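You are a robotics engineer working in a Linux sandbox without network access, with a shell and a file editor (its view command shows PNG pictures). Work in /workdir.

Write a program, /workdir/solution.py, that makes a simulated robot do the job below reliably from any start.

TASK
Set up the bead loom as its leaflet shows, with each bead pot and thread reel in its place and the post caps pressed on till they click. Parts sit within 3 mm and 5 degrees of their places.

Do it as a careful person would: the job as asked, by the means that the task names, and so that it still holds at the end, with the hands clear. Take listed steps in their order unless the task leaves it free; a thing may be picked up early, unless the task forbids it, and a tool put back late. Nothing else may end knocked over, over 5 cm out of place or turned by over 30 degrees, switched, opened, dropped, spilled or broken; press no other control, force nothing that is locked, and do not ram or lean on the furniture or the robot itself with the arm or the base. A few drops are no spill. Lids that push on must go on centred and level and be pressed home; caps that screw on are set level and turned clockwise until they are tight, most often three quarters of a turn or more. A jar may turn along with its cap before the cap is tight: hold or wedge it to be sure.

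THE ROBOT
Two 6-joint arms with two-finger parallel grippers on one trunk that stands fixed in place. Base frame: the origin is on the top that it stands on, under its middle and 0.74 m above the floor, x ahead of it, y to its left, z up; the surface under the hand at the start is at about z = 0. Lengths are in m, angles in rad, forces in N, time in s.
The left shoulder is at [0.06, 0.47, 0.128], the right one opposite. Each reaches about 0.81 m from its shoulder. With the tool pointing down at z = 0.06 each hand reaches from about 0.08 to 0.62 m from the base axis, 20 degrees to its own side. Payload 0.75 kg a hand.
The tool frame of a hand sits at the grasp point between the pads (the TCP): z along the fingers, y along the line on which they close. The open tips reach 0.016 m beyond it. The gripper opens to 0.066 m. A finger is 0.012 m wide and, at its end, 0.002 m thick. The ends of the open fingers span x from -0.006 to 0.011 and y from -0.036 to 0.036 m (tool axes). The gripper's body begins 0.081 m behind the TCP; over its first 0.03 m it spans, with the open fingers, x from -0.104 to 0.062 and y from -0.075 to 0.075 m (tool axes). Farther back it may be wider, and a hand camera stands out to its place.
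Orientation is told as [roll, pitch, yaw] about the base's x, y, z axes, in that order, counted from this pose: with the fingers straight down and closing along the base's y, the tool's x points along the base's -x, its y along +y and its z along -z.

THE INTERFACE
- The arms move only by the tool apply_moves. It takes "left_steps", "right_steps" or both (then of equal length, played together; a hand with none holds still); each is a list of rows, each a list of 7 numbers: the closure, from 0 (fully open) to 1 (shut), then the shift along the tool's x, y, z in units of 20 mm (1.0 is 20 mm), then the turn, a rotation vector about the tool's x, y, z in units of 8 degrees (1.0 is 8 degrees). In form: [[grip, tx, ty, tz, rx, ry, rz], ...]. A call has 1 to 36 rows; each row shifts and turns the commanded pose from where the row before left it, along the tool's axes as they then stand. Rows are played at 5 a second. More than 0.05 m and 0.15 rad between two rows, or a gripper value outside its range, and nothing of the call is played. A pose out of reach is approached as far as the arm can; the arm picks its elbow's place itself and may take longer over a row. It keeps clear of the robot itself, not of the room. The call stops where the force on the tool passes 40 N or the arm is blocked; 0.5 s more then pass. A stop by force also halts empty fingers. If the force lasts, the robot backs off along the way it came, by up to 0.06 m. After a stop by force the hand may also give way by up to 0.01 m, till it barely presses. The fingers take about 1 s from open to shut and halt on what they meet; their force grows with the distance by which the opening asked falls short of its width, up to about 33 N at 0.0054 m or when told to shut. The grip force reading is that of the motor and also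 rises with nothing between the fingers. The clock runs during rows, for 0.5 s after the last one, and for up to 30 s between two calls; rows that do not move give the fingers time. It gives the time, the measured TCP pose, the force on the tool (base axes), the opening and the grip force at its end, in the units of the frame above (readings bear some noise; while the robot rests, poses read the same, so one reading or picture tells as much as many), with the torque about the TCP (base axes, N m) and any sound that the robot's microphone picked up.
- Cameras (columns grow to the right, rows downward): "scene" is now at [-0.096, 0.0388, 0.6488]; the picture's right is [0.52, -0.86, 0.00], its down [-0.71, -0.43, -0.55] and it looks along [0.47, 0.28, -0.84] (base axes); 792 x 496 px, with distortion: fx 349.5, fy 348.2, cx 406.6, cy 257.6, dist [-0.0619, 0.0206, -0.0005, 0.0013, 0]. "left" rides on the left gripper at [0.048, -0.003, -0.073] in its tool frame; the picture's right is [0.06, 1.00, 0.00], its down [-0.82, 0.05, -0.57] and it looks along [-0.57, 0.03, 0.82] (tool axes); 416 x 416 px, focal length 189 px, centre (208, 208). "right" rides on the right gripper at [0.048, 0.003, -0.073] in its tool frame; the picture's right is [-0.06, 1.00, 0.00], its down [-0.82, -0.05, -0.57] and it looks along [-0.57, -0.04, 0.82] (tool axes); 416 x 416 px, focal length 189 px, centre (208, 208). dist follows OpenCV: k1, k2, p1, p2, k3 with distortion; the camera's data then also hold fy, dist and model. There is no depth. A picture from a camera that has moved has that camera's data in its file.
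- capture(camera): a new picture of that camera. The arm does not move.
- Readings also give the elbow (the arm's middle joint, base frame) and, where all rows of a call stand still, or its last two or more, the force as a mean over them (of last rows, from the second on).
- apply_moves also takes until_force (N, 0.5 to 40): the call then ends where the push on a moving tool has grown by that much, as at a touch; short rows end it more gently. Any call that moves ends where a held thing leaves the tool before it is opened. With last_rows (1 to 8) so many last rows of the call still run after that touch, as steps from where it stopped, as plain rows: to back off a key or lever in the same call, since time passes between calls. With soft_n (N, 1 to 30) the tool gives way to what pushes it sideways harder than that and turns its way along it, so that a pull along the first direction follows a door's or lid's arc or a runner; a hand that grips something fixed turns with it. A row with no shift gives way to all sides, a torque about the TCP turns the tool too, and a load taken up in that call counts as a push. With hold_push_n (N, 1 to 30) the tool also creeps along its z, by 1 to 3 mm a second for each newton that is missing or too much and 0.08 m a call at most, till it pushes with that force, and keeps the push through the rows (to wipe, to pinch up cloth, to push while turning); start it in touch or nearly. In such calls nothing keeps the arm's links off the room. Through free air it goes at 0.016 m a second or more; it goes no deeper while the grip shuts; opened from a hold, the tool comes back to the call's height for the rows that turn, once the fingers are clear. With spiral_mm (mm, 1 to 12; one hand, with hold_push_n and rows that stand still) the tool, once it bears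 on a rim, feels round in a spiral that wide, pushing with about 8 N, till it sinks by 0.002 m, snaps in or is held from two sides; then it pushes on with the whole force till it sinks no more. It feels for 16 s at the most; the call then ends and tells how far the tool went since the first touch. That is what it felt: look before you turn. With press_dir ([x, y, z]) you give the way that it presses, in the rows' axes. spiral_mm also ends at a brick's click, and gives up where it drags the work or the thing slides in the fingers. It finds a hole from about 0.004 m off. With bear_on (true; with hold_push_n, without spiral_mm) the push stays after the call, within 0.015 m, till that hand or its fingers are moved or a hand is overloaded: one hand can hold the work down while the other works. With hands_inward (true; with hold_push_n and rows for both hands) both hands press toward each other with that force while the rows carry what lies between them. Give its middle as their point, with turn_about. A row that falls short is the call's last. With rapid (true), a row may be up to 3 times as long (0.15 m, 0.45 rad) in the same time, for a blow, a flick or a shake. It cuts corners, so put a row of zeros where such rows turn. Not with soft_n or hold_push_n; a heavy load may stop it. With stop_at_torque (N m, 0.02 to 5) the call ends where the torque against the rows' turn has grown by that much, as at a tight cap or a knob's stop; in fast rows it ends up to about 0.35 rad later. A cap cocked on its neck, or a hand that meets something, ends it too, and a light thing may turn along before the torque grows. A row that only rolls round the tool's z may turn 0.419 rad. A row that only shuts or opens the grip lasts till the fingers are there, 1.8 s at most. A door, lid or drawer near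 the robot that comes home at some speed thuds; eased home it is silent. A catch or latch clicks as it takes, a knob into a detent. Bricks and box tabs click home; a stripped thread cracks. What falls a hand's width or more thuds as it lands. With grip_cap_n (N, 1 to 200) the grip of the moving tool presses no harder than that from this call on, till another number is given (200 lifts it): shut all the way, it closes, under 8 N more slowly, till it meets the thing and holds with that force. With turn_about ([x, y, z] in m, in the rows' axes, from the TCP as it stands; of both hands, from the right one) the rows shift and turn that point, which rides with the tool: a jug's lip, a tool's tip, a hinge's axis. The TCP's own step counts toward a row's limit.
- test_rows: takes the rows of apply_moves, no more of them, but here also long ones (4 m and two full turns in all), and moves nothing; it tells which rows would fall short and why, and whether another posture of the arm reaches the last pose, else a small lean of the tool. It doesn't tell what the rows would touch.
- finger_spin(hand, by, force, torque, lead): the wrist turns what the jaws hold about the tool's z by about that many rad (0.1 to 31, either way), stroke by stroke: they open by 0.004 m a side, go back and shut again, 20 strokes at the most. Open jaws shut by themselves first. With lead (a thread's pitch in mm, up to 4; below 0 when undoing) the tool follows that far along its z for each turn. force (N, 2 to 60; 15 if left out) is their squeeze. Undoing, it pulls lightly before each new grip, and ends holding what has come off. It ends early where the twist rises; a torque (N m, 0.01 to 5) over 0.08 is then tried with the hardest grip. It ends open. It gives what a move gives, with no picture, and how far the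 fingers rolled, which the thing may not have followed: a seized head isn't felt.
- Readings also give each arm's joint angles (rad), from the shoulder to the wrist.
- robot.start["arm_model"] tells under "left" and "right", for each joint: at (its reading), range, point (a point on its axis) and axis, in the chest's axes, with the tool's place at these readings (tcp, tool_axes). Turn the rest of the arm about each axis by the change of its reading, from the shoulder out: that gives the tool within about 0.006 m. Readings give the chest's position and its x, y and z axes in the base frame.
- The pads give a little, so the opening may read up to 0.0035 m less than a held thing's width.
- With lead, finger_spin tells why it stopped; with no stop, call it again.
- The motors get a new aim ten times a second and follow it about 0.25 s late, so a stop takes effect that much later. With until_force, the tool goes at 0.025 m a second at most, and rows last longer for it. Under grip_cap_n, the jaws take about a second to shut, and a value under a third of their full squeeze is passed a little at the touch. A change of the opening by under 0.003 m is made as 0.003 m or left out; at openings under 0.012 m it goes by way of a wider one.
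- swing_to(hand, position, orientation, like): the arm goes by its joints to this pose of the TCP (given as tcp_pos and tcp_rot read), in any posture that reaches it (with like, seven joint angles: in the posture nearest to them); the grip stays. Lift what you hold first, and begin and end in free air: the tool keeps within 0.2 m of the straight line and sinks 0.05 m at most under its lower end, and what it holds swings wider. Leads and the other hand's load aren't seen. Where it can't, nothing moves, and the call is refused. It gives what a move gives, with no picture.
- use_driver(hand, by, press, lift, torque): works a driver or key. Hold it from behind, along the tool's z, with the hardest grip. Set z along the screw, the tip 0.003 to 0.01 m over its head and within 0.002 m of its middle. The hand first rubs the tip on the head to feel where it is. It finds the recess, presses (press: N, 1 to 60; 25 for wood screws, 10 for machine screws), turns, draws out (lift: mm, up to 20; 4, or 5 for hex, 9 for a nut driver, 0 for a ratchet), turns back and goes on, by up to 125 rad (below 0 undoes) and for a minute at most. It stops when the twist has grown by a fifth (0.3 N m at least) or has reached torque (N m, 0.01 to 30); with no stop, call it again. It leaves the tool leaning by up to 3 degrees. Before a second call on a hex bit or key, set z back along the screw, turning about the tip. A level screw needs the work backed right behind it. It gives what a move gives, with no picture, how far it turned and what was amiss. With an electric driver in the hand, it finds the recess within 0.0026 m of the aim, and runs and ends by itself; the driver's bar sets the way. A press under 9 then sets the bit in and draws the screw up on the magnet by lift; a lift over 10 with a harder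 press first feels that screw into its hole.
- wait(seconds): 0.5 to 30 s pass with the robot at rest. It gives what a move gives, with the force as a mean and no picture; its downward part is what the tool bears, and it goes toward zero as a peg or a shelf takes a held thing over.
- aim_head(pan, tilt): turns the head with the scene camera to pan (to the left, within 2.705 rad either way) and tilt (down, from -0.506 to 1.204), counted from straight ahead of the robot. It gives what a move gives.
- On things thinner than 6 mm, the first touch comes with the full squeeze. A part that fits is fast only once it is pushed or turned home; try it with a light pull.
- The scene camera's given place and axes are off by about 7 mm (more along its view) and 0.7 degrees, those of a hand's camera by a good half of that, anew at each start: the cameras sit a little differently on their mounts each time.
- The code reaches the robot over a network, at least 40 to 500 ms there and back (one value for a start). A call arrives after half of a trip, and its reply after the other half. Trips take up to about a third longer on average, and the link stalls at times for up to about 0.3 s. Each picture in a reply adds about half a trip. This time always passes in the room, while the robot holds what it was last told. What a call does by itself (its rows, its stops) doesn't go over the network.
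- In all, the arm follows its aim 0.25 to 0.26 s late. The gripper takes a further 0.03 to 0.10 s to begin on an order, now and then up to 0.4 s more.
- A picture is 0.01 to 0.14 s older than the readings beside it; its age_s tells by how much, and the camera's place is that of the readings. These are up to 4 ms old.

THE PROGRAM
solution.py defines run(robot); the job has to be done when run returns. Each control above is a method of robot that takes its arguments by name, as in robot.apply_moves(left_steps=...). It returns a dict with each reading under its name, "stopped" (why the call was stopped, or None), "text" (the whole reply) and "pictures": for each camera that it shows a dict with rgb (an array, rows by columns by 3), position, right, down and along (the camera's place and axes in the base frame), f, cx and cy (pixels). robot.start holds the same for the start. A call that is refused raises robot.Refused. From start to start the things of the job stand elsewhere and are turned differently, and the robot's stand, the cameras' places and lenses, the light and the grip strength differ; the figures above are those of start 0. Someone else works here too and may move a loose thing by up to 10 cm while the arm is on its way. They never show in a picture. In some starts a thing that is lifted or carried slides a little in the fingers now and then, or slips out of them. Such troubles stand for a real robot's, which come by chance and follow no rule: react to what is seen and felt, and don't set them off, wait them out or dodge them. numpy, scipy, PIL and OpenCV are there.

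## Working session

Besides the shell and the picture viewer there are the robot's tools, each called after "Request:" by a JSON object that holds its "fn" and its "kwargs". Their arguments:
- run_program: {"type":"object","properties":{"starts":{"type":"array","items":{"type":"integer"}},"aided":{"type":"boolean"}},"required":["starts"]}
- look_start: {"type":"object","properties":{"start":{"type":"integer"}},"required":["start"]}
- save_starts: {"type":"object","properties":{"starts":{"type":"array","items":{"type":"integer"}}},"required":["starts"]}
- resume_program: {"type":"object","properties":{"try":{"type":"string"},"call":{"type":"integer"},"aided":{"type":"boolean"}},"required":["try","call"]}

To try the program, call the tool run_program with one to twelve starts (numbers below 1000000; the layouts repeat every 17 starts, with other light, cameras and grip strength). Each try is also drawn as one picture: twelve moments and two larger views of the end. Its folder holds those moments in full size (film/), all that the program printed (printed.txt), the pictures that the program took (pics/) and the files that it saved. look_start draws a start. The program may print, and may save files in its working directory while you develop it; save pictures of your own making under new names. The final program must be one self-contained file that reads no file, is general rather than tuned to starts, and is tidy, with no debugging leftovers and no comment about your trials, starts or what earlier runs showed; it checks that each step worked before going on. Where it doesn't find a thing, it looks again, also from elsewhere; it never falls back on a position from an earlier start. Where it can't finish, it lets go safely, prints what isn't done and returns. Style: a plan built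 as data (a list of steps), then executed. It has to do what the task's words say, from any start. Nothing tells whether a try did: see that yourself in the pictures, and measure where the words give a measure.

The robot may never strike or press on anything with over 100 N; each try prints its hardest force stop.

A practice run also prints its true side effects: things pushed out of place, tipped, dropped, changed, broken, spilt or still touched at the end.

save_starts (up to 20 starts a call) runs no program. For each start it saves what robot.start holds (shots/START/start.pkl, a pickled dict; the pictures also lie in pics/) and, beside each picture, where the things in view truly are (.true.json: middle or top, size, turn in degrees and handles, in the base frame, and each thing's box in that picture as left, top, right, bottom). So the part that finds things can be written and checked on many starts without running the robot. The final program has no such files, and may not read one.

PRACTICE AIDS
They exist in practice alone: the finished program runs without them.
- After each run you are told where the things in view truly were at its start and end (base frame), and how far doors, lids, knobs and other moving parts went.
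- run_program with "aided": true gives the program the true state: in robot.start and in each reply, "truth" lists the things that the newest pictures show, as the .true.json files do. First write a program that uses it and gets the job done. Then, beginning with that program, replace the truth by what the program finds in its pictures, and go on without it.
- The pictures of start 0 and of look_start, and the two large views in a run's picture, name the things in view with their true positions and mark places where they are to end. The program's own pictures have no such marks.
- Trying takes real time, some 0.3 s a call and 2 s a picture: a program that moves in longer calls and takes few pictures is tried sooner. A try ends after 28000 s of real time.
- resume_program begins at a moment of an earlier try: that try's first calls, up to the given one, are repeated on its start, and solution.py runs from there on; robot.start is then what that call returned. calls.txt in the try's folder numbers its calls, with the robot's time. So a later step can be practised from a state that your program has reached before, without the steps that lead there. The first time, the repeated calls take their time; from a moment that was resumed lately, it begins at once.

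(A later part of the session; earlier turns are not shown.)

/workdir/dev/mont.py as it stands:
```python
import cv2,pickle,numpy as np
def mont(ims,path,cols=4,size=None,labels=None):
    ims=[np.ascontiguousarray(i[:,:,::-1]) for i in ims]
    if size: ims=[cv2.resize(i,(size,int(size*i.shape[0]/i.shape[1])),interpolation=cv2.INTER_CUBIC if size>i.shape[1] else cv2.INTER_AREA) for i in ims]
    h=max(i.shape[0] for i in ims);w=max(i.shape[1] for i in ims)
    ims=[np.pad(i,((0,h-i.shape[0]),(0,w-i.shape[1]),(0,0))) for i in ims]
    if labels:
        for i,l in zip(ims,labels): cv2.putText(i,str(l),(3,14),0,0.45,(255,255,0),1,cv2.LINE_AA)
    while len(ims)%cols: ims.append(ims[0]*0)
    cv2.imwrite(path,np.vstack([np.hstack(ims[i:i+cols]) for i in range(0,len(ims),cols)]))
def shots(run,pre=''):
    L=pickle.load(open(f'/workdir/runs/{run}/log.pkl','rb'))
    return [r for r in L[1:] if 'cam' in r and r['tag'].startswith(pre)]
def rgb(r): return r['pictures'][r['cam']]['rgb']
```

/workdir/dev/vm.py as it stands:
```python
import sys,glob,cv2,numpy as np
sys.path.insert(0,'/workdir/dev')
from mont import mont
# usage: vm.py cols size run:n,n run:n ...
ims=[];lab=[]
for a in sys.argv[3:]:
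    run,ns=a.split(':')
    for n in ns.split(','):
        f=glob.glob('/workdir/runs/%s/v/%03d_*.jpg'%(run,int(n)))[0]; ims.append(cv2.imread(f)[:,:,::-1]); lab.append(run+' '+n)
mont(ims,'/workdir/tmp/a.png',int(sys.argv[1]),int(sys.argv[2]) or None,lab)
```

Request:
{"fn": "run_program", "kwargs": {"starts": [137,138,139,140,141,142,143,152]}}

```text
start 137: the program ran to its end; ended at 1510 s after 814 calls; force stops 0; side effects: none; picture: runs/038_start137/film.png
truly, at the start (base frame, m): loom base middle [0.283, 0.154, 0.024], turned -87.0 degrees; slotted post middle [0.095, 0.113, 0.032], turned -53.0 degrees; slotted post middle [0.446, 0.441, 0.032], turned -76.0 degrees; slotted post middle [0.162, 0.311, 0.032], turned 126.0 degrees; slotted post middle [0.106, 0.187, 0.032], turned 67.0 degrees; warp roller middle [0.213, 0.423, 0.012], turned 147.0 degrees; warp comb middle [0.047, 0.309, 0.03], turned 22.0 degrees; warp roller middle [0.428, 0.198, 0.012], turned -14.0 degrees; warp comb middle [0.355, 0.448, 0.03], turned 102.0 degrees; red bead pot middle [0.09, 0.028, 0.014], turned 88.0 degrees; white bead pot middle [0.202, -0.079, 0.014], turned -126.0 degrees; blue bead pot middle [0.252, -0.197, 0.014], turned -71.0 degrees; black thread reel middle [0.499, -0.15, 0.019], turned 144.0 degrees; yellow thread reel middle [0.332, -0.071, 0.019], turned -176.0 degrees; post cap middle [0.405, -0.053, 0.008], turned 24.0 degrees; post cap middle [0.418, -0.11, 0.008], turned 80.0 degrees
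truly, at the end (base frame, m): loom base middle [0.286, 0.156, 0.024], turned -87.0 degrees; slotted post middle [0.339, 0.014, 0.051], turned 93.0 degrees; slotted post middle [0.233, 0.299, 0.051], turned -87.0 degrees; slotted post middle [0.325, 0.303, 0.051], turned 92.0 degrees; slotted post middle [0.247, 0.009, 0.051], turned 93.0 degrees; warp roller middle [0.279, 0.301, 0.061], turned -87.0 degrees; warp comb middle [0.29, 0.054, 0.049], turned -87.0 degrees; warp roller middle [0.293, 0.012, 0.061], turned -87.0 degrees; warp comb middle [0.281, 0.258, 0.049], turned -88.0 degrees; red bead pot middle [0.258, 0.211, 0.033], turned 23.0 degrees; white bead pot middle [0.26, 0.155, 0.033], turned 119.0 degrees; blue bead pot middle [0.263, 0.099, 0.033], turned 165.0 degrees; black thread reel middle [0.32, 0.193, 0.038], turned -132.0 degrees; yellow thread reel middle [0.323, 0.123, 0.038], turned -155.0 degrees; post cap middle [0.325, 0.303, 0.083], turned -88.0 degrees; post cap middle [0.233, 0.299, 0.083], turned 92.0 degrees
The loom is set up.

start 138: the program ran to its end; ended at 1109 s after 630 calls; force stops 0; side effects: none; picture: runs/038_start138/film.png
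truly, at the start (base frame, m): loom base middle [0.264, 0.112, 0.024], turned -83.0 degrees; slotted post middle [0.276, 0.323, 0.032], turned -76.0 degrees; slotted post middle [0.13, 0.213, 0.032], turned -144.0 degrees; slotted post middle [0.439, 0.26, 0.032], turned -41.0 degrees; slotted post middle [0.092, 0.037, 0.032], turned -18.0 degrees; warp roller middle [0.391, 0.21, 0.012], turned -3.0 degrees; warp comb middle [0.439, 0.332, 0.03], turned -100.0 degrees; warp roller middle [0.382, -0.033, 0.012], turned 2.0 degrees; warp comb middle [0.042, 0.311, 0.03], turned -174.0 degrees; red bead pot middle [0.297, -0.107, 0.014], turned 33.0 degrees; white bead pot middle [0.439, -0.067, 0.014], turned 97.0 degrees; blue bead pot middle [0.109, -0.184, 0.014], turned -4.0 degrees; black thread reel middle [0.412, -0.147, 0.019], turned 46.0 degrees; yellow thread reel middle [0.443, 0.05, 0.019], turned 78.0 degrees; post cap middle [0.187, -0.155, 0.008], turned -175.0 degrees; post cap middle [0.203, -0.208, 0.008], turned 68.0 degrees
truly, at the end (base frame, m): loom base middle [0.24, 0.093, 0.024], turned -85.0 degrees; slotted post middle [0.273, 0.242, 0.051], turned -85.0 degrees; slotted post middle [0.181, 0.234, 0.051], turned 95.0 degrees; slotted post middle [0.207, -0.055, 0.051], turned -85.0 degrees; slotted post middle [0.298, -0.047, 0.051], turned 95.0 degrees; warp roller middle [0.228, 0.238, 0.061], turned 95.0 degrees; warp comb middle [0.231, 0.195, 0.049], turned -85.0 degrees; warp roller middle [0.253, -0.051, 0.061], turned 95.0 degrees; warp comb middle [0.249, -0.008, 0.049], turned 95.0 degrees; red bead pot middle [0.209, 0.147, 0.033], turned -107.0 degrees; white bead pot middle [0.214, 0.092, 0.033], turned 156.0 degrees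; blue bead pot middle [0.218, 0.036, 0.033], turned -54.0 degrees; black thread reel middle [0.273, 0.131, 0.038], turned 51.0 degrees; yellow thread reel middle [0.279, 0.062, 0.038], turned 65.0 degrees; post cap middle [0.181, 0.234, 0.083], turned 95.0 degrees; post cap middle [0.273, 0.242, 0.083], turned 95.0 degrees
The loom is set up.

start 139: the program ran to its end; ended at 771 s after 480 calls; force stops 0; side effects: none; picture: runs/038_start139/film.png
truly, at the start (base frame, m): loom base middle [0.263, 0.211, 0.024], turned -92.0 degrees; slotted post middle [0.282, 0.492, 0.032], turned 41.0 degrees; slotted post middle [0.37, 0.466, 0.032], turned 2.0 degrees; slotted post middle [0.493, 0.5, 0.032], turned 103.0 degrees; slotted post middle [0.113, 0.201, 0.032], turned 131.0 degrees; warp roller middle [0.387, 0.269, 0.012], turned -3.0 degrees; warp comb middle [0.105, 0.297, 0.03], turned 159.0 degrees; warp roller middle [0.374, 0.077, 0.012], turned -6.0 degrees; warp comb middle [0.441, 0.32, 0.03], turned 11.0 degrees; red bead pot middle [0.211, -0.041, 0.014], turned 34.0 degrees; white bead pot middle [0.375, -0.062, 0.014], turned -3.0 degrees; blue bead pot middle [0.432, -0.076, 0.014], turned 87.0 degrees; black thread reel middle [0.43, 0.131, 0.019], turned -133.0 degrees; yellow thread reel middle [0.374, 0.395, 0.019], turned -70.0 degrees; post cap middle [0.44, 0.06, 0.008], turned 15.0 degrees; post cap middle [0.13, -0.055, 0.008], turned -84.0 degrees
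truly, at the end (base frame, m): loom base middle [0.263, 0.211, 0.024], turned -92.0 degrees; slotted post middle [0.314, 0.354, 0.051], turned -92.0 degrees; slotted post middle [0.223, 0.357, 0.051], turned -92.0 degrees; slotted post middle [0.212, 0.067, 0.051], turned -93.0 degrees; slotted post middle [0.304, 0.064, 0.051], turned 88.0 degrees; warp roller middle [0.268, 0.356, 0.061], turned 88.0 degrees; warp comb middle [0.26, 0.109, 0.049], turned -92.0 degrees; warp roller middle [0.258, 0.066, 0.061], turned 88.0 degrees; warp comb middle [0.267, 0.313, 0.049], turned 88.0 degrees; red bead pot middle [0.239, 0.267, 0.033], turned -41.0 degrees; white bead pot middle [0.238, 0.212, 0.033], turned -21.0 degrees; blue bead pot middle [0.236, 0.155, 0.033], turned 50.0 degrees; black thread reel middle [0.3, 0.244, 0.038], turned -171.0 degrees; yellow thread reel middle [0.298, 0.174, 0.038], turned -90.0 degrees; post cap middle [0.223, 0.358, 0.084], turned 88.0 degrees; post cap middle [0.314, 0.354, 0.083], turned -92.0 degrees
The loom is set up.

start 140: the program ran to its end; ended at 930 s after 591 calls; force stops 0; side effects: none; picture: runs/038_start140/film.png
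truly, at the start (base frame, m): loom base middle [0.258, 0.096, 0.024], turned -87.0 degrees; slotted post middle [0.456, 0.058, 0.032], turned -163.0 degrees; slotted post middle [0.081, 0.136, 0.032], turned -5.0 degrees; slotted post middle [0.413, 0.162, 0.032], turned -74.0 degrees; slotted post middle [0.149, 0.292, 0.032], turned -169.0 degrees; warp roller middle [0.431, 0.398, 0.012], turned -6.0 degrees; warp comb middle [0.05, 0.263, 0.03], turned 4.0 degrees; warp roller middle [0.553, -0.226, 0.012], turned 163.0 degrees; warp comb middle [0.322, 0.371, 0.03], turned 163.0 degrees; red bead pot middle [0.207, -0.241, 0.014], turned -91.0 degrees; white bead pot middle [0.288, -0.148, 0.014], turned 93.0 degrees; blue bead pot middle [0.385, 0.037, 0.014], turned -90.0 degrees; black thread reel middle [0.435, -0.047, 0.019], turned -3.0 degrees; yellow thread reel middle [0.441, 0.213, 0.019], turned 31.0 degrees; post cap middle [0.436, -0.132, 0.008], turned 87.0 degrees; post cap middle [0.107, -0.248, 0.008], turned -48.0 degrees
truly, at the end (base frame, m): loom base middle [0.258, 0.096, 0.024], turned -87.0 degrees; slotted post middle [0.296, 0.243, 0.051], turned -87.0 degrees; slotted post middle [0.22, -0.051, 0.051], turned 94.0 degrees; slotted post middle [0.204, 0.238, 0.051], turned -86.0 degrees; slotted post middle [0.312, -0.046, 0.051], turned -87.0 degrees; warp roller middle [0.249, 0.24, 0.061], turned 93.0 degrees; warp comb middle [0.264, -0.006, 0.049], turned 93.0 degrees; warp roller middle [0.267, -0.049, 0.061], turned -87.0 degrees; warp comb middle [0.252, 0.198, 0.049], turned -87.0 degrees; red bead pot middle [0.229, 0.151, 0.033], turned 103.0 degrees; white bead pot middle [0.232, 0.095, 0.033], turned -49.0 degrees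; blue bead pot middle [0.235, 0.038, 0.033], turned 35.0 degrees; black thread reel middle [0.292, 0.133, 0.038], turned -1.0 degrees; yellow thread reel middle [0.296, 0.063, 0.038], turned 34.0 degrees; post cap middle [0.204, 0.238, 0.083], turned 94.0 degrees; post cap middle [0.296, 0.243, 0.083], turned 94.0 degrees
The loom is set up.

start 141: the program ran to its end; ended at 1050 s after 543 calls; force stops 0; side effects: none; picture: runs/038_start141/film.png
truly, at the start (base frame, m): loom base middle [0.27, 0.081, 0.024], turned -83.0 degrees; slotted post middle [0.377, 0.348, 0.032], turned -47.0 degrees; slotted post middle [0.455, 0.211, 0.032], turned -105.0 degrees; slotted post middle [0.45, 0.35, 0.032], turned 2.0 degrees; slotted post middle [0.311, 0.348, 0.032], turned 122.0 degrees; warp roller middle [0.385, 0.175, 0.012], turned 0.0 degrees; warp comb middle [0.186, 0.414, 0.03], turned 163.0 degrees; warp roller middle [0.385, -0.015, 0.012], turned 0.0 degrees; warp comb middle [0.071, 0.211, 0.03], turned 105.0 degrees; red bead pot middle [0.053, -0.081, 0.014], turned 150.0 degrees; white bead pot middle [0.366, -0.154, 0.014], turned -68.0 degrees; blue bead pot middle [0.436, 0.008, 0.014], turned -103.0 degrees; black thread reel middle [0.449, 0.127, 0.019], turned -74.0 degrees; yellow thread reel middle [0.345, 0.433, 0.019], turned -115.0 degrees; post cap middle [0.188, -0.186, 0.008], turned -24.0 degrees; post cap middle [0.401, -0.231, 0.008], turned 42.0 degrees
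truly, at the end (base frame, m): loom base middle [0.27, 0.08, 0.024], turned -83.0 degrees; slotted post middle [0.297, 0.23, 0.051], turned -82.0 degrees; slotted post middle [0.243, -0.069, 0.051], turned -83.0 degrees; slotted post middle [0.206, 0.218, 0.051], turned -83.0 degrees; slotted post middle [0.334, -0.057, 0.051], turned 98.0 degrees; warp roller middle [0.251, 0.224, 0.061], turned 97.0 degrees; warp comb middle [0.283, -0.02, 0.049], turned -83.0 degrees; warp roller middle [0.289, -0.063, 0.061], turned 98.0 degrees; warp comb middle [0.257, 0.181, 0.049], turned 97.0 degrees; red bead pot middle [0.237, 0.133, 0.033], turned 67.0 degrees; white bead pot middle [0.244, 0.077, 0.033], turned -5.0 degrees; blue bead pot middle [0.251, 0.021, 0.033], turned -43.0 degrees; black thread reel middle [0.301, 0.12, 0.038], turned -66.0 degrees; yellow thread reel middle [0.31, 0.051, 0.038], turned -179.0 degrees; post cap middle [0.243, -0.069, 0.084], turned -83.0 degrees; post cap middle [0.297, 0.23, 0.083], turned 98.0 degrees
The loom is set up.

start 142: the program ran to its end; ended at 1005 s after 568 calls; force stops 0; side effects: none; picture: runs/038_start142/film.png
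truly, at the start (base frame, m): loom base middle [0.174, 0.065, 0.024], turned 97.0 degrees; slotted post middle [0.258, 0.273, 0.032], turned -8.0 degrees; slotted post middle [0.32, 0.352, 0.032], turned 24.0 degrees; slotted post middle [0.314, 0.469, 0.032], turned -128.0 degrees; slotted post middle [0.253, 0.329, 0.032], turned 161.0 degrees; warp roller middle [0.422, 0.482, 0.012], turned 118.0 degrees; warp comb middle [0.42, 0.314, 0.03], turned -89.0 degrees; warp roller middle [0.345, 0.009, 0.012], turned 14.0 degrees; warp comb middle [0.301, 0.178, 0.03], turned 178.0 degrees; red bead pot middle [0.199, -0.209, 0.014], turned -179.0 degrees; white bead pot middle [0.378, -0.107, 0.014], turned 162.0 degrees; blue bead pot middle [0.058, -0.185, 0.014], turned 51.0 degrees; black thread reel middle [0.3, -0.166, 0.019], turned 162.0 degrees; yellow thread reel middle [0.391, 0.132, 0.019], turned 61.0 degrees; post cap middle [0.428, 0.059, 0.008], turned 76.0 degrees; post cap middle [0.46, -0.177, 0.008], turned -170.0 degrees
truly, at the end (base frame, m): loom base middle [0.182, 0.067, 0.024], turned 94.0 degrees; slotted post middle [0.218, 0.214, 0.051], turned -86.0 degrees; slotted post middle [0.238, -0.074, 0.051], turned 94.0 degrees; slotted post middle [0.146, -0.081, 0.051], turned -86.0 degrees; slotted post middle [0.126, 0.208, 0.051], turned -86.0 degrees; warp roller middle [0.172, 0.211, 0.061], turned -86.0 degrees; warp comb middle [0.189, -0.035, 0.049], turned -86.0 degrees; warp roller middle [0.192, -0.078, 0.061], turned 94.0 degrees; warp comb middle [0.174, 0.168, 0.049], turned -86.0 degrees; red bead pot middle [0.212, 0.013, 0.033], turned 94.0 degrees; white bead pot middle [0.207, 0.069, 0.033], turned -107.0 degrees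; blue bead pot middle [0.203, 0.124, 0.033], turned 17.0 degrees; black thread reel middle [0.148, 0.029, 0.038], turned 58.0 degrees; yellow thread reel middle [0.143, 0.099, 0.038], turned 85.0 degrees; post cap middle [0.218, 0.214, 0.083], turned -86.0 degrees; post cap middle [0.238, -0.074, 0.083], turned 94.0 degrees
The loom is set up.

start 143: the program ran to its end; ended at 836 s after 519 calls; force stops 0; side effects: none; picture: runs/038_start143/film.png
truly, at the start (base frame, m): loom base middle [0.27, 0.08, 0.024], turned -90.0 degrees; slotted post middle [0.445, 0.376, 0.032], turned 87.0 degrees; slotted post middle [0.401, 0.111, 0.032], turned 95.0 degrees; slotted post middle [0.191, 0.343, 0.032], turned -64.0 degrees; slotted post middle [0.508, 0.396, 0.032], turned -126.0 degrees; warp roller middle [0.089, 0.138, 0.012], turned -10.0 degrees; warp comb middle [0.435, 0.291, 0.03], turned -35.0 degrees; warp roller middle [0.402, -0.064, 0.012], turned 8.0 degrees; warp comb middle [0.347, 0.375, 0.03], turned -26.0 degrees; red bead pot middle [0.076, -0.116, 0.014], turned -109.0 degrees; white bead pot middle [0.419, 0.053, 0.014], turned 8.0 degrees; blue bead pot middle [0.489, -0.24, 0.014], turned -36.0 degrees; black thread reel middle [0.163, -0.08, 0.019], turned -52.0 degrees; yellow thread reel middle [0.452, 0.18, 0.019], turned -159.0 degrees; post cap middle [0.466, -0.121, 0.008], turned -93.0 degrees; post cap middle [0.462, -0.053, 0.008], turned 26.0 degrees
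truly, at the end (base frame, m): loom base middle [0.266, 0.078, 0.024], turned -91.0 degrees; slotted post middle [0.219, -0.067, 0.051], turned 90.0 degrees; slotted post middle [0.222, 0.223, 0.051], turned 89.0 degrees; slotted post middle [0.311, -0.067, 0.051], turned 89.0 degrees; slotted post middle [0.314, 0.222, 0.051], turned 89.0 degrees; warp roller middle [0.265, -0.067, 0.061], turned 90.0 degrees; warp comb middle [0.267, 0.18, 0.049], turned -90.0 degrees; warp roller middle [0.267, 0.222, 0.061], turned -91.0 degrees; warp comb middle [0.265, -0.024, 0.049], turned 89.0 degrees; red bead pot middle [0.241, 0.134, 0.033], turned 179.0 degrees; white bead pot middle [0.241, 0.078, 0.033], turned -154.0 degrees; blue bead pot middle [0.239, 0.023, 0.033], turned -2.0 degrees; black thread reel middle [0.303, 0.112, 0.038], turned 38.0 degrees; yellow thread reel middle [0.301, 0.042, 0.038], turned -178.0 degrees; post cap middle [0.314, 0.222, 0.083], turned -91.0 degrees; post cap middle [0.222, 0.223, 0.083], turned -91.0 degrees
The loom is set up.

start 152: the program ran to its end; ended at 986 s after 579 calls; force stops 0; side effects: none; picture: runs/038_start152/film.png
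truly, at the start (base frame, m): loom base middle [0.272, 0.103, 0.024], turned -87.0 degrees; slotted post middle [0.148, 0.198, 0.032], turned 98.0 degrees; slotted post middle [0.096, 0.306, 0.032], turned -8.0 degrees; slotted post middle [0.424, 0.18, 0.032], turned 123.0 degrees; slotted post middle [0.385, 0.397, 0.032], turned -83.0 degrees; warp roller middle [0.376, 0.225, 0.012], turned 0.0 degrees; warp comb middle [0.339, 0.347, 0.03], turned -87.0 degrees; warp roller middle [0.385, 0.035, 0.012], turned 0.0 degrees; warp comb middle [0.219, 0.381, 0.03], turned -71.0 degrees; red bead pot middle [0.434, 0.065, 0.014], turned 173.0 degrees; white bead pot middle [0.266, -0.148, 0.014], turned -108.0 degrees; blue bead pot middle [0.153, -0.076, 0.014], turned 58.0 degrees; black thread reel middle [0.323, -0.167, 0.019], turned -171.0 degrees; yellow thread reel middle [0.408, -0.125, 0.019], turned 5.0 degrees; post cap middle [0.545, -0.109, 0.008], turned -127.0 degrees; post cap middle [0.083, -0.103, 0.008], turned 86.0 degrees
truly, at the end (base frame, m): loom base middle [0.271, 0.1, 0.024], turned -87.0 degrees; slotted post middle [0.233, -0.047, 0.051], turned 93.0 degrees; slotted post middle [0.325, -0.042, 0.051], turned 93.0 degrees; slotted post middle [0.217, 0.242, 0.051], turned 93.0 degrees; slotted post middle [0.309, 0.247, 0.051], turned -87.0 degrees; warp roller middle [0.262, 0.244, 0.061], turned 93.0 degrees; warp comb middle [0.265, 0.202, 0.049], turned -87.0 degrees; warp roller middle [0.279, -0.045, 0.061], turned 93.0 degrees; warp comb middle [0.276, -0.002, 0.049], turned -87.0 degrees; red bead pot middle [0.242, 0.155, 0.033], turned 123.0 degrees; white bead pot middle [0.245, 0.099, 0.033], turned 94.0 degrees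; blue bead pot middle [0.248, 0.043, 0.033], turned 26.0 degrees; black thread reel middle [0.304, 0.136, 0.038], turned -150.0 degrees; yellow thread reel middle [0.309, 0.067, 0.038], turned 80.0 degrees; post cap middle [0.217, 0.242, 0.083], turned -87.0 degrees; post cap middle [0.309, 0.247, 0.083], turned -86.0 degrees
The loom is set up.
```

```bash
cd /workdir; for s in 137 138 139 140 141 142 143 152; do echo "== $s snaps $(grep -c snap runs/038_start$s/log.txt)"; grep -n "SETBACK\|Traceback\|FELL\|leant\|way out\|dragged" runs/038_start$s/log.txt | cut -c1-200; done
```

```text
== 137 snaps 8
153: 332 c195 SETBACK the left arm stopped: stopped in row 8 (left hand): the held thing left the tool; the commanded pose is now the measured one
168: 392 c222 way out [6.0 -10.4 0.0]
206: 467 c267 way out [-10.4 -6.0 0.0]
211: 478 c272 SETBACK the left hand has come down on something
345: 748 c423 SETBACK the left arm stopped: stopped in row 12 (left hand): the held thing left the tool; the commanded pose is now the measured one
367: 854 c467 SETBACK the left arm stopped: stopped in row 7 (left hand): the held thing left the tool; the commanded pose is now the measured one
484:1184 c631 SETBACK the cap has not clicked
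== 138 snaps 8
181: 380 c220 way out [6.0 -10.4 0.0]
== 139 snaps 7
156: 281 c179 way out [-12.0 0.0 0.0]
244: 430 c271 SETBACK the post is not where it was
== 140 snaps 8
307: 549 c350 SETBACK the right arm stopped: stopped in row 6 (right hand): the held thing left the tool; the commanded pose is now the measured one
== 141 snaps 7
== 142 snaps 8
265: 539 c307 dragged [-4.4 -2.7 -0.8 | -0.2 0.4 0.1] [-10.6, 5.5, 4.1]
== 143 snaps 8
== 152 snaps 8
```

View /workdir/runs/038_start137/film.png

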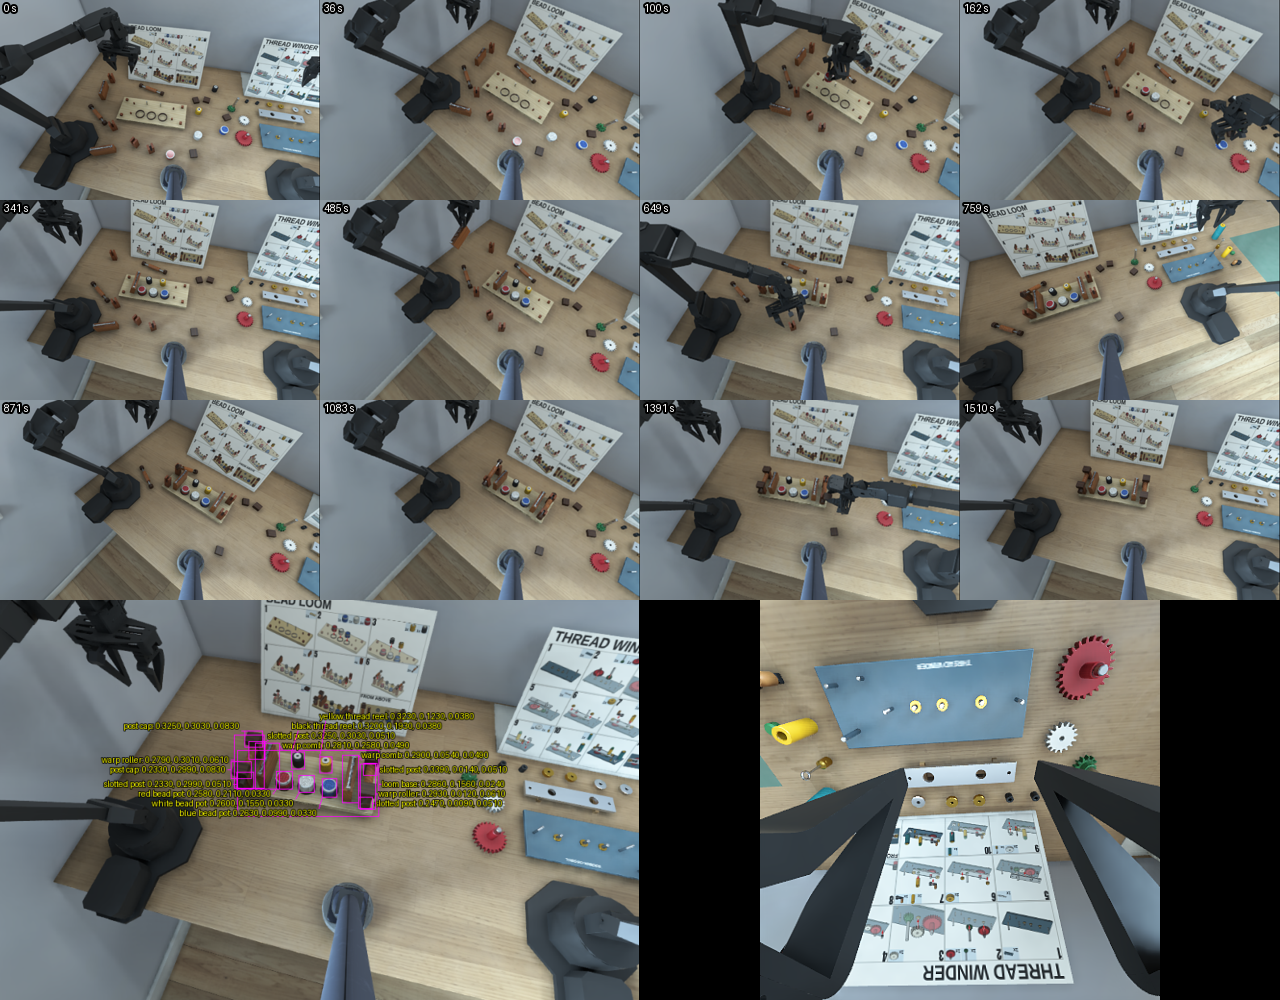

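```bash
cd /workdir; f=runs/038_start137/log.txt; sed -n '143,170p;200,214p' $f | cut -c1-230; echo ...; sed -n '336,385p' $f | cut -c1-230; echo ...; sed -n '470,500p' $f | cut -c1-230; echo; sed -n '298,320p' runs/038_start140/log.txt | cut -c1-230
```

```text
 313 c183 == comb at -102, 0 mm   final left from [353.6 450.2 30.0] width 22 place [0.0 0.0 7.0] tilt 0>0 lean 0 roll 0.00 cost 0.0 0.1 0.0 cpu 23
 316 c185 042_spot merit 0.66 support 0.74 moved [-0.9 1.5 0.2 | 0.0 0.0 -0.1] 
 319 c188 043_spot merit 0.65 support 0.74 moved [-0.2 -0.1 0.6 | -0.0 0.0 -0.1] 
 321 c189   creep [-1.4 1.3 -0.3 | 0.2 0.6 0.4] bias [0.0 0.0 0.0 | 0.0 0.0 0.0]
 323 c190   creep [-2.0 0.8 -0.2 | -0.1 0.5 -0.2] bias [1.1 -1.0 0.3 | -0.2 -0.5 -0.3]
 324 c191   creep [-0.6 0.7 -0.5 | -0.0 -0.2 0.2] bias [2.7 -1.6 0.4 | -0.1 -0.8 -0.2]
 325 c192   creep [0.0 0.1 -0.5 | -0.1 -0.1 0.1] bias [3.2 -2.2 0.8 | -0.1 -0.7 -0.3]
 327 c193 gripped width 21.1 off [-0.2 -0.2 -1.0 | 0.2 -0.0 0.1]
 329 c194 -- put final cost 0.1
 332 c195 !! apply_moves stopped in row 8 (left hand): the held thing left the tool; the commanded pose is now the measured one {}
 332 c195 SETBACK the left arm stopped: stopped in row 8 (left hand): the held thing left the tool; the commanded pose is now the measured one
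 340 c202 044_survey missing ['comb'] leaflets 2 merits roller:0.85 post:0.84 roller:0.84 comb:0.76 cpu 27
 345 c204 045_survey missing ['comb'] leaflets 2 merits roller:0.85 post:0.84 roller:0.84 comb:0.76 cpu 29
 349 c206 046_survey missing ['comb'] leaflets 2 merits roller:0.85 post:0.84 roller:0.84 comb:0.76 cpu 30
 354 c210 047_survey missing ['comb'] leaflets 2 merits roller:0.85 post:0.84 roller:0.84 comb:0.76 cpu 32
 354 c210 048_fallen merit 0.75 support 0.79 evidence 121 tilt 20 at [280.6 249.7 54.2] 
 370 c212 049_fallen merit 0.76 support 0.81 evidence 134 tilt 20 at [280.5 250.2 55.7] 
 370 c212 == comb at -102, 0 mm  ASKEW RELAY to [390.0 350.0 30.0] left from [280.5 250.2 55.7] width 22 place [0.0 0.0 7.0] tilt 20>0 lean 0 roll 0.00 cost 0.6 0.1 3.0 cpu 52
 380 c214 050_spot merit 0.71 support 0.78 moved [0.2 0.4 0.6 | 0.0 0.0 -0.1] 
 383 c217 051_spot merit 0.72 support 0.81 moved [-0.0 0.3 -0.4 | -0.0 0.0 0.0] 
 386 c218   creep [-1.8 -0.1 -0.0 | -0.1 0.2 -0.1] bias [0.0 0.0 0.0 | 0.0 0.0 0.0]
 388 c219   creep [-1.6 -1.0 1.4 | -0.2 0.3 -0.3] bias [1.4 0.1 0.0 | 0.0 -0.2 0.1]
 389 c220   creep [0.8 -0.6 0.2 | -0.0 -0.3 0.3] bias [2.7 0.9 -1.1 | 0.2 -0.4 0.3]
 390 c221   creep [-0.1 0.2 -0.3 | 0.0 -0.1 0.2] bias [2.0 1.3 -1.3 | 0.2 -0.2 0.1]
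 392 c222 gripped width 21.1 off [0.5 0.9 -1.2 | 0.1 0.0 0.3]
 392 c222 way out [6.0 -10.4 0.0]
 394 c223 -- put RELAY at [390.0 350.0 30.0] cost 0.1
 399 c225 held first 0.63 best 0.66 change [0.8 0.3 -1.2 | 0.3 0.8 0.1]
 458 c262 060_spot merit 0.73 support 0.83 moved [-0.0 0.0 0.6 | 0.0 -0.0 -0.1] 
 460 c263   creep [0.3 1.2 0.5 | 0.2 -0.3 -0.1] bias [0.0 0.0 0.0 | 0.0 0.0 0.0]
 462 c264   creep [0.5 0.4 0.7 | -0.1 -0.1 0.2] bias [-0.3 -1.0 -0.4 | -0.1 0.2 0.1]
 464 c265   creep [0.5 -0.3 0.5 | -0.2 0.0 0.2] bias [-0.7 -1.2 -1.0 | -0.0 0.3 -0.1]
 465 c266   creep [0.0 -1.4 -0.6 | 0.2 0.1 -0.3] bias [-1.1 -1.0 -1.4 | 0.1 0.3 -0.2]
 467 c267 gripped width 21.1 off [-1.8 -0.5 -1.0 | 0.1 0.3 -0.5]
 467 c267 way out [-10.4 -6.0 0.0]
 469 c268 -- put final cost 1.8
 474 c270 held first 0.01 best 0.06 change [-2.6 -1.2 5.2 | -0.3 0.4 -1.0]
 474 c270 061_loom seen 0.8931477480351164 [np.float64(0.89)] ; 
 478 c272   creep [10.7 4.1 9.6 | -0.5 -1.3 0.9] bias [0.0 0.0 0.0 | 0.0 0.0 0.0]
 478 c272 SETBACK the left hand has come down on something
 486 c277 062_survey missing [] leaflets 2 merits cap:0.86 roller:0.85 post:0.85 roller:0.83 cpu 63
 486 c277 -- put final cost 3.0
 498 c280 held first 0.18 best 0.21 change [-1.6 -0.5 19.9 | -0.1 -2.3 -0.3]
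...
 732 c413 094_spot merit 0.83 support 0.92 moved [-0.4 0.8 0.3 | 0.0 -0.0 -0.0] 
 735 c416 095_spot merit 0.62 support 0.75 moved [-0.5 -0.5 -0.6 | 0.0 -0.0 -0.2] 
 737 c417   creep [-0.3 1.2 0.8 | 0.1 0.3 0.1] bias [0.0 0.0 0.0 | 0.0 0.0 0.0]
 738 c418   creep [0.5 0.3 -0.7 | 0.1 0.2 0.0] bias [0.3 -1.0 -0.7 | -0.1 -0.2 -0.1]
 740 c419   creep [-0.6 0.1 0.6 | -0.1 -0.1 -0.0] bias [-0.1 -1.2 -0.1 | -0.1 -0.4 -0.1]
 741 c420   creep [-0.3 -0.2 0.2 | -0.1 0.0 -0.0] bias [0.3 -1.3 -0.6 | -0.0 -0.3 -0.1]
 742 c421 gripped width 19.7 off [-0.2 0.1 -1.4 | 0.1 -0.2 0.1]
 745 c422 -- put final cost 0.5
 748 c423 !! apply_moves stopped in row 12 (left hand): the held thing left the tool; the commanded pose is now the measured one {}
 748 c423 SETBACK the left arm stopped: stopped in row 12 (left hand): the held thing left the tool; the commanded pose is now the measured one
 755 c429 096_survey missing ['roller'] leaflets 2 merits cap:0.87 cap:0.87 cap:0.86 roller:0.84 cpu 77
 758 c431 097_survey missing ['roller'] leaflets 2 merits cap:0.87 cap:0.87 cap:0.86 roller:0.84 cpu 78
 762 c433 098_survey missing ['roller'] leaflets 2 merits cap:0.87 cap:0.87 cap:0.86 roller:0.84 cpu 79
 767 c437 099_survey missing ['roller'] leaflets 2 merits cap:0.87 cap:0.87 cap:0.86 roller:0.84 cpu 81
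 773 c439 100_survey missing ['roller'] leaflets 2 merits cap:0.87 cap:0.87 cap:0.86 roller:0.84 cpu 85
 782 c441 101_survey missing ['roller'] leaflets 2 merits cap:0.87 cap:0.87 cap:0.86 roller:0.84 cpu 89
 790 c443 102_survey missing ['roller'] leaflets 2 merits cap:0.87 cap:0.87 cap:0.86 roller:0.84 cpu 93
 798 c445 103_survey missing ['roller'] leaflets 2 merits cap:0.87 cap:0.87 cap:0.86 roller:0.84 cpu 96
 808 c448 104_survey missing ['roller'] leaflets 2 merits cap:0.87 cap:0.87 cap:0.86 roller:0.84 cpu 100
 808 c448 105_fallen merit 0.36 support 0.54 evidence 8 tilt 0 at [359.5 220.7 57.6] 
 822 c453 106_survey missing ['roller'] leaflets 2 merits cap:0.87 cap:0.87 cap:0.86 roller:0.84 cpu 105
 830 c455 107_survey missing ['roller'] leaflets 2 merits cap:0.87 cap:0.87 cap:0.86 roller:0.84 cpu 109
 830 c455 108_fallen merit 0.46 support 0.67 evidence 14 tilt 1 at [386.8 312.8 11.8] 
 837 c457 == roller at -145, 0 mm   final left from [211.2 423.8 11.5] width 20 place [0.0 0.0 3.0] tilt 26>9 lean 0 roll 0.00 cost 2.1 1.9 0.0 cpu 112
 842 c459 109_spot merit 0.76 support 0.83 moved [-1.4 2.1 -0.1 | -0.0 0.0 0.7] 
 845 c462 110_spot merit 0.61 support 0.71 moved [0.1 -0.3 0.3 | -0.0 0.0 -0.6] 
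 847 c463   creep [0.4 -1.0 1.4 | -0.0 0.1 0.2] bias [0.0 0.0 0.0 | 0.0 0.0 0.0]
 849 c464   creep [0.4 -0.3 -0.6 | -0.0 -0.3 -0.3] bias [-0.3 0.8 -1.1 | 0.0 -0.1 -0.2]
 850 c465   creep [1.9 -1.6 2.7 | -0.2 -0.4 -0.4] bias [-0.6 1.1 -0.7 | 0.0 0.1 0.1]
 852 c466 gripped width 19.8 off [0.5 -0.2 -0.1 | -0.0 -0.1 -0.1]
 854 c467 !! apply_moves stopped in row 7 (left hand): the held thing left the tool; the commanded pose is now the measured one {}
 854 c467 SETBACK the left arm stopped: stopped in row 7 (left hand): the held thing left the tool; the commanded pose is now the measured one
 863 c474 111_survey missing ['roller', 'roller'] leaflets 2 merits cap:0.88 cap:0.88 cap:0.87 cap:0.87 cpu 114
 867 c476 112_survey missing ['roller', 'roller'] leaflets 2 merits cap:0.88 cap:0.88 cap:0.87 cap:0.87 cpu 115
 871 c478 113_survey missing ['roller', 'roller'] leaflets 2 merits cap:0.88 cap:0.88 cap:0.87 cap:0.87 cpu 117
 875 c482 114_survey missing ['roller', 'roller'] leaflets 2 merits cap:0.88 cap:0.88 cap:0.87 cap:0.87 cpu 119
 875 c482 115_fallen merit 0.82 support 0.99 evidence 86 tilt 2 at [205.3 426.3 12.2] 
 882 c484 116_fallen merit 0.86 support 0.92 evidence 157 tilt 0 at [205.9 426.4 11.4] 
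 885 c486 117_survey missing ['roller'] leaflets 2 merits cap:0.88 cap:0.87 cap:0.87 roller:0.86 cpu 124
 892 c488 118_survey missing ['roller'] leaflets 2 merits cap:0.88 cap:0.87 cap:0.87 roller:0.86 cpu 128
 903 c490 119_survey missing ['roller'] leaflets 2 merits cap:0.88 cap:0.87 cap:0.87 roller:0.86 cpu 132
 914 c493 120_survey missing ['roller'] leaflets 2 merits cap:0.88 cap:0.87 cap:0.87 roller:0.86 cpu 136
 922 c495 121_survey missing ['roller'] leaflets 2 merits cap:0.88 cap:0.87 cap:0.87 roller:0.86 cpu 139
 922 c495 122_fallen merit 0.31 support 0.54 evidence 3 tilt 0 at [368.9 275.4 33.6] 
 931 c498 123_survey missing ['roller'] leaflets 2 merits cap:0.88 cap:0.87 cap:0.87 roller:0.86 cpu 142
 947 c501 124_survey missing ['roller'] leaflets 2 merits cap:0.88 cap:0.87 cap:0.87 roller:0.86 cpu 145
 947 c501 == roller at -145, 0 mm   final left from [205.9 426.4 11.4] width 20 place [0.0 0.0 3.0] tilt 17>9 lean -12 roll 0.00 cost 2.5 2.2 0.0 cpu 147
 954 c503 125_spot merit 0.79 support 0.85 moved [-1.7 -0.5 -0.4 | 0.0 -0.0 -0.3] 
 957 c506 126_spot merit 0.65 support 0.79 moved [0.1 -0.5 0.4 | 0.0 -0.0 0.5] 
 959 c507   creep [-1.2 -0.2 -0.0 | 0.3 -0.1 -0.1] bias [0.0 0.0 0.0 | 0.0 0.0 0.0]
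...
1154 c613   creep [0.0 0.9 -0.5 | -0.1 0.3 0.0] bias [-0.3 -1.1 0.4 | -0.1 -0.3 -0.1]
1155 c614   creep [0.3 0.0 0.3 | -0.2 0.0 0.1] bias [-0.3 -1.8 0.8 | -0.1 -0.6 -0.1]
1156 c615   creep [-1.1 -0.5 0.5 | -0.0 -0.1 0.0] bias [-0.5 -1.9 0.6 | 0.1 -0.6 -0.2]
1157 c616   creep [-0.0 -1.0 -0.5 | 0.0 -0.2 -0.0] bias [0.3 -1.5 0.2 | 0.1 -0.6 -0.2]
1157 c616 at corner [0.7 0.7 0. ] [5.8 -6.2 10.3 | 13.4 14.7 0.0] 
1161 c617 hooked [0.7 -0.5 3.5 | -0.5 -0.9 -0.1]  [-3.3, 5.4, 14.4]
1163 c618 pushed [2.0 -0.7 3.0 | -0.3 -1.1 -0.1]  [-3.6, 4.9, 12.2]
1166 c620 let go 
1170 c623 150_loom seen 0.7794622292778288 [np.float64(0.78)] 
1173 c625   creep [-1.2 0.2 -0.4 | 0.3 0.0 0.0] bias [0.0 0.0 0.0 | 0.0 0.0 0.0]
1174 c626   creep [-0.6 0.2 -0.3 | -0.2 0.1 -0.0] bias [0.9 -0.2 0.3 | -0.3 -0.0 -0.0]
1176 c627 pressed 16 [2.7 -0.7 5.0 | -0.8 -1.0 -0.2] [1.6, 1.7, 15.0] [] 
1179 c628 pressed 23 [3.2 -1.0 5.0 | -0.9 -1.1 -0.2] [1.2, 0.6, 23.3] [] 
1181 c629 pressed 30 [3.9 -1.8 4.8 | -1.2 -1.4 -0.1] [0.8, 3.8, 33.1] [] 
1184 c631 SETBACK the cap has not clicked
1189 c636 151_survey missing [] leaflets 2 merits cap:0.00 cap:0.90 cap:0.89 cap:0.87 cpu 179
1189 c636 == cap at -145, -46 mm  ASKEW RELAY to [440.0 475.0 8.0] left from [231.8 301.0 87.0] width 34 place [0.0 0.0 2.5] tilt 0>0 lean 0 roll 0.00 cost 0.2 0.1 3.0 cpu 179
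1195 c638   creep [-1.4 1.1 1.0 | 0.1 0.0 -0.1] bias [0.0 0.0 0.0 | 0.0 0.0 0.0]
1197 c639   creep [-0.4 -0.2 0.4 | 0.2 0.0 0.2] bias [1.1 -0.9 -0.8 | -0.1 -0.0 0.1]
1198 c640   creep [0.6 -0.6 -0.4 | 0.2 -0.1 0.1] bias [1.5 -0.8 -1.2 | -0.2 -0.0 -0.0]
1200 c641 gripped width 33.1 off [0.2 0.3 -2.5 | -0.0 0.3 0.0]
1201 c642 -- put RELAY at [440.0 475.0 8.0] cost 0.1
1204 c644 held first 0.01 best 0.76 change [-6.1 -0.0 1.4 | 0.0 20.2 -0.0]
1204 c644 152_held  
1209 c646   creep [-0.9 -0.6 1.3 | -0.3 0.3 0.2] bias [0.0 0.0 0.0 | 0.0 0.0 0.0]
1211 c647   creep [-1.2 1.0 -0.1 | 0.1 0.1 0.2] bias [0.7 0.4 -1.0 | 0.3 -0.2 -0.2]
1213 c649 stood [-1.2 0.7 -0.9 | 0.4 0.3 -0.2]
1217 c651 == cap at -145, -46 mm   final left from [438.8 475.8 8.0] width 34 place [0.0 0.0 2.5] tilt 0>0 lean 0 roll 0.00 cost 0.1 0.3 0.0 cpu 180
1220 c654 153_spot merit 0.84 support 0.90 moved [-0.4 -1.1 1.1 | -0.0 0.0 0.3] 
1223 c657 154_spot merit 0.95 support 1.00 moved [-0.1 -0.1 -0.1 | 0.0 -0.0 0.2] 
1225 c658   creep [-1.2 -0.1 -0.0 | 0.0 0.2 -0.2] bias [0.0 0.0 0.0 | 0.0 0.0 0.0]

 530 c338 == roller at 145, 0 mm   final right from [548.2 -224.2 11.5] width 20 place [0.0 0.0 -1.6] tilt 9>17 lean 0 roll 0.00 cost 0.6 0.4 0.0 cpu 40
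 537 c341 078_spot merit 0.87 support 0.92 moved [4.4 0.1 -0.2 | -0.0 0.0 0.6] 
 540 c344 079_spot merit 0.74 support 0.81 moved [0.6 0.2 -0.1 | 0.0 -0.0 0.3] 
 541 c345   creep [-2.5 1.9 -1.3 | -0.3 0.9 -0.1] bias [0.0 0.0 0.0 | 0.0 0.0 0.0]
 543 c346   creep [0.4 -0.9 0.2 | 0.0 0.3 -0.1] bias [2.0 -1.5 1.0 | 0.2 -0.5 0.1]
 544 c347   creep [0.2 -0.7 0.1 | 0.1 -0.1 0.1] bias [1.7 -0.8 0.9 | 0.2 -0.7 0.1]
 545 c348   creep [-0.4 -0.1 3.2 | 0.1 -0.0 0.3] bias [1.5 -0.3 0.8 | 0.2 -0.6 0.1]
 546 c349 gripped width 19.8 off [-1.1 1.0 -0.2 | -0.0 0.2 0.2]
 549 c350 !! apply_moves stopped in row 6 (right hand): the held thing left the tool; the commanded pose is now the measured one {}
 549 c350 SETBACK the right arm stopped: stopped in row 6 (right hand): the held thing left the tool; the commanded pose is now the measured one
 557 c356 080_survey missing ['roller'] leaflets 2 merits cap:0.93 cap:0.93 cap:0.92 cap:0.91 cpu 42
 560 c358 081_survey missing ['roller'] leaflets 2 merits cap:0.93 cap:0.93 cap:0.92 cap:0.91 cpu 43
 563 c360 082_survey missing ['roller'] leaflets 2 merits cap:0.93 cap:0.93 cap:0.92 cap:0.91 cpu 44
 570 c364 083_survey missing ['roller'] leaflets 2 merits cap:0.93 cap:0.93 cap:0.92 cap:0.91 cpu 46
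 570 c364 084_fallen merit 0.85 support 0.96 evidence 94 tilt 0 at [537.6 -221.7 11.7] 
 575 c366 085_fallen merit 0.87 support 0.95 evidence 144 tilt 0 at [536.8 -221.2 11.0] 
 575 c366 == roller at 145, 0 mm   final right from [536.8 -221.2 11.0] width 20 place [0.0 0.0 -1.6] tilt 9>17 lean 0 roll 0.00 cost 1.0 0.4 0.0 cpu 49
 581 c368 086_spot merit 0.86 support 0.92 moved [-1.9 -1.0 0.6 | -0.0 -0.0 -0.5] 
 584 c371 087_spot merit 0.77 support 0.87 moved [0.5 0.1 0.5 | 0.0 -0.0 0.4] 
 585 c372   creep [-1.2 -1.4 -5.3 | -0.1 0.8 0.2] bias [0.0 0.0 0.0 | 0.0 0.0 0.0]
 587 c373   creep [0.8 0.4 4.3 | 0.2 -0.3 -0.1] bias [1.0 1.1 3.2 | 0.1 -0.5 -0.1]
 588 c374   creep [-1.2 0.3 -1.8 | -0.1 0.2 -0.2] bias [0.3 0.7 0.0 | -0.0 -0.2 -0.0]
 589 c375   creep [-1.6 0.4 2.0 | -0.3 0.2 0.3] bias [1.3 0.5 1.4 | 0.1 -0.4 0.1]
```

```bash
cd /workdir; f=runs/038_start137/log.txt; sed -n '194,199p;214,232p' $f | cut -c1-230; echo ...; sed -n '386,440p' $f | grep -v creep | cut -c1-200; python3 dev/vm.py 4 400 038_start137:60,61,63,64,96,105,108,109
```

```text
 447 c254 entered [0.4 -0.3 0.0 | -0.1 -0.2 -0.1]  [0.0, -2.8, 13.4]
 450 c256 let go 
 450 c257 057_loom seen 0.8022922029694934 [np.float64(0.8)] 
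 450 c257 058_check comb at -102, 0 mm support 0.72 off [-0.0 -0.1 -0.0 | -0.1 -0.1 -0.2] 
 450 c257 == comb at 102, 0 mm   final left from [46.4 308.8 30.0] width 22 place [36.0 0.0 7.0] tilt 0>0 lean 12 roll -0.44 cost 8.9 1.8 0.0 cpu 60
 455 c259 059_spot merit 0.83 support 0.90 moved [-1.3 0.5 -0.6 | 0.0 -0.0 0.4] 
 498 c280 held first 0.18 best 0.21 change [-1.6 -0.5 19.9 | -0.1 -2.3 -0.3]
 498 c280 063_loom seen 0.902534160086987 [np.float64(0.9)] ; 
 502 c282   creep [0.1 0.5 0.5 | 0.2 -0.2 -0.0] bias [0.0 0.0 0.0 | 0.0 0.0 0.0]
 504 c283   creep [-0.5 -0.2 0.9 | 0.0 0.1 -0.0] bias [-0.1 -0.4 -0.4 | -0.1 0.1 0.0]
 504 c284 held first 0.13 best 0.56 change [-1.8 0.0 17.8 | -0.1 -0.9 0.1]
 504 c284 064_loom seen 0.679576469090501 [np.float64(0.68)] ; 
 506 c285   creep [1.2 -0.2 -4.8 | -0.0 0.4 -0.0] bias [0.3 -0.2 -1.1 | -0.2 0.1 0.0]
 507 c286   creep [0.9 -0.1 -0.5 | 0.0 0.2 0.1] bias [-0.6 -0.1 2.1 | -0.1 -0.3 0.1]
 507 c286 at entry [0.8 -0.0 12.6 | 0.0 0.2 0.1] 
 508 c287 entered [0.6 -0.0 9.1 | -0.1 -0.3 0.1]  [2.1, -2.9, 3.2]
 526 c288 spiral [1.3 -1.4 1.6 | -0.5 -1.1 -0.0]  [4.1, -2.3, 14.9] [[-0.0001, -0.0005, -0.0016]]
 529 c290 let go 
 529 c291 065_loom seen 0.8435557795050538 [np.float64(0.84)] 
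 529 c291 066_check comb at 102, 0 mm support 0.80 off [-0.3 -0.2 0.8 | -0.3 0.1 0.2] 
 529 c291 == post at -145, -46 mm   final left from [444.6 442.8 32.0] width 22 place [0.0 0.0 5.0] tilt 0>0 lean 0 roll 0.00 cost 0.1 0.1 0.0 cpu 66
 535 c294 067_spot merit 0.75 support 0.87 moved [-1.9 1.6 0.8 | 0.0 0.0 0.9] 
 538 c297 068_spot merit 0.80 support 0.90 moved [-0.5 0.2 0.1 | 0.0 -0.0 -0.2] 
 540 c298   creep [-1.3 -0.1 0.6 | 0.1 0.2 0.0] bias [0.0 0.0 0.0 | 0.0 0.0 0.0]
 542 c299   creep [0.4 0.4 0.8 | 0.1 0.2 -0.1] bias [1.1 0.1 -0.5 | -0.1 -0.2 -0.0]
...
 963 c510 gripped width 19.8 off [-0.6 0.2 -1.0 | -0.2 -0.2 0.3]
 965 c511 -- put final cost 2.2
 969 c513 held first 0.55 best 0.58 change [0.1 0.1 -3.7 | 0.1 2.6 0.4]
 969 c513 127_loom seen 0.7104847662789668 [np.float64(0.71)] ; 
 974 c517 held first 0.70 best 0.70 change [1.3 0.0 -0.1 | 0.0 -0.2 0.0]
 974 c517 128_loom seen 0.6097514509697399 [np.float64(0.55), np.float64(0.61), np.float64(0.57)] ; 
 977 c519 at entry [-0.6 -0.0 27.6 | -0.3 -0.1 0.0] 
 979 c520 entered [-0.3 0.1 20.5 | 0.1 0.1 0.1]  [1.5, -1.0, 3.2]
 981 c521 entered [0.6 -0.2 2.1 | -0.3 -0.3 0.0]  [3.8, 2.1, 18.2]
 984 c523 let go 
 984 c524 129_loom seen 0.6999843453126786 [np.float64(0.7)] 
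 984 c524 130_check roller at -145, 0 mm support 0.74 off [-1.7 0.2 -0.4 | 0.1 0.1 0.7] 
 992 c528 131_survey missing ['roller'] leaflets 2 merits cap:0.88 cap:0.88 cap:0.87 cap:0.87 cpu 151
 992 c528 132_fallen merit 0.33 support 0.71 evidence 10 tilt 2 at [347.9 283.2 33.3] 
 997 c530 133_fallen merit 0.54 support 0.78 evidence 48 tilt 14 at [362.6 279.1 33.1] 
 997 c530 == roller at 145, 0 mm  ASKEW RELAY to [440.0 475.0 11.5] left from [362.6 279.1 33.1] width 20 place [0.0 0.0 -1.6] tilt 9>0 lean 12 roll 0.00 cost 0.6 0.3 3.5 cpu 156
1002 c532 134_spot merit 0.64 support 0.85 moved [4.2 -1.4 -5.3 | 0.0 0.0 0.2] 
1006 c535 135_spot merit 0.52 support 0.70 moved [0.0 0.2 -0.0 | -0.0 -0.0 0.2] 
1013 c540 gripped width 19.7 off [-0.2 0.1 -1.0 | 0.4 0.2 0.0]
1015 c541 -- put RELAY at [440.0 475.0 11.5] cost 0.3
1021 c543 held first 0.44 best 0.69 change [0.7 0.0 -2.4 | 0.1 7.0 -0.6]
1021 c543 136_held  
1031 c548 stood [0.5 -0.2 2.5 | -0.1 -0.3 -0.1]
1035 c550 == roller at 145, 0 mm   final left from [440.6 474.8 11.5] width 20 place [0.0 0.0 -1.6] tilt 0>0 lean 0 roll 0.00 cost 0.1 0.9 0.0 cpu 160
1038 c553 137_spot merit 0.78 support 0.87 moved [0.5 0.9 -0.4 | -0.0 0.0 -0.8] 
1041 c556 138_spot merit 0.62 support 0.75 moved [0.1 -0.2 0.2 | -0.0 0.0 0.1] 
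1048 c561 gripped width 19.7 off [-0.5 -0.6 -1.2 | -0.0 -0.1 -0.0]
1051 c562 -- put final cost 0.8
1054 c564 held first 0.52 best 0.56 change [-0.6 -0.0 0.0 | 0.0 -0.9 0.1]
1054 c564 139_loom seen 0.8441621064836277 [np.float64(0.84)] ; 
1059 c568 held first 0.51 best 0.59 change [0.6 0.1 -2.7 | 0.0 2.0 -0.2]
1059 c568 140_loom seen 0.7888725998954317 [np.float64(0.79)] ; 
1062 c570 at entry [0.5 0.1 25.7 | 0.2 -0.1 -0.0] 
1063 c571 entered [-1.3 0.0 18.3 | 0.0 -0.2 -0.2]  [2.9, -4.6, -0.3]
1066 c572 entered [-1.1 0.1 2.0 | -0.4 -0.5 -0.2]  [1.3, -1.3, 4.9]
```

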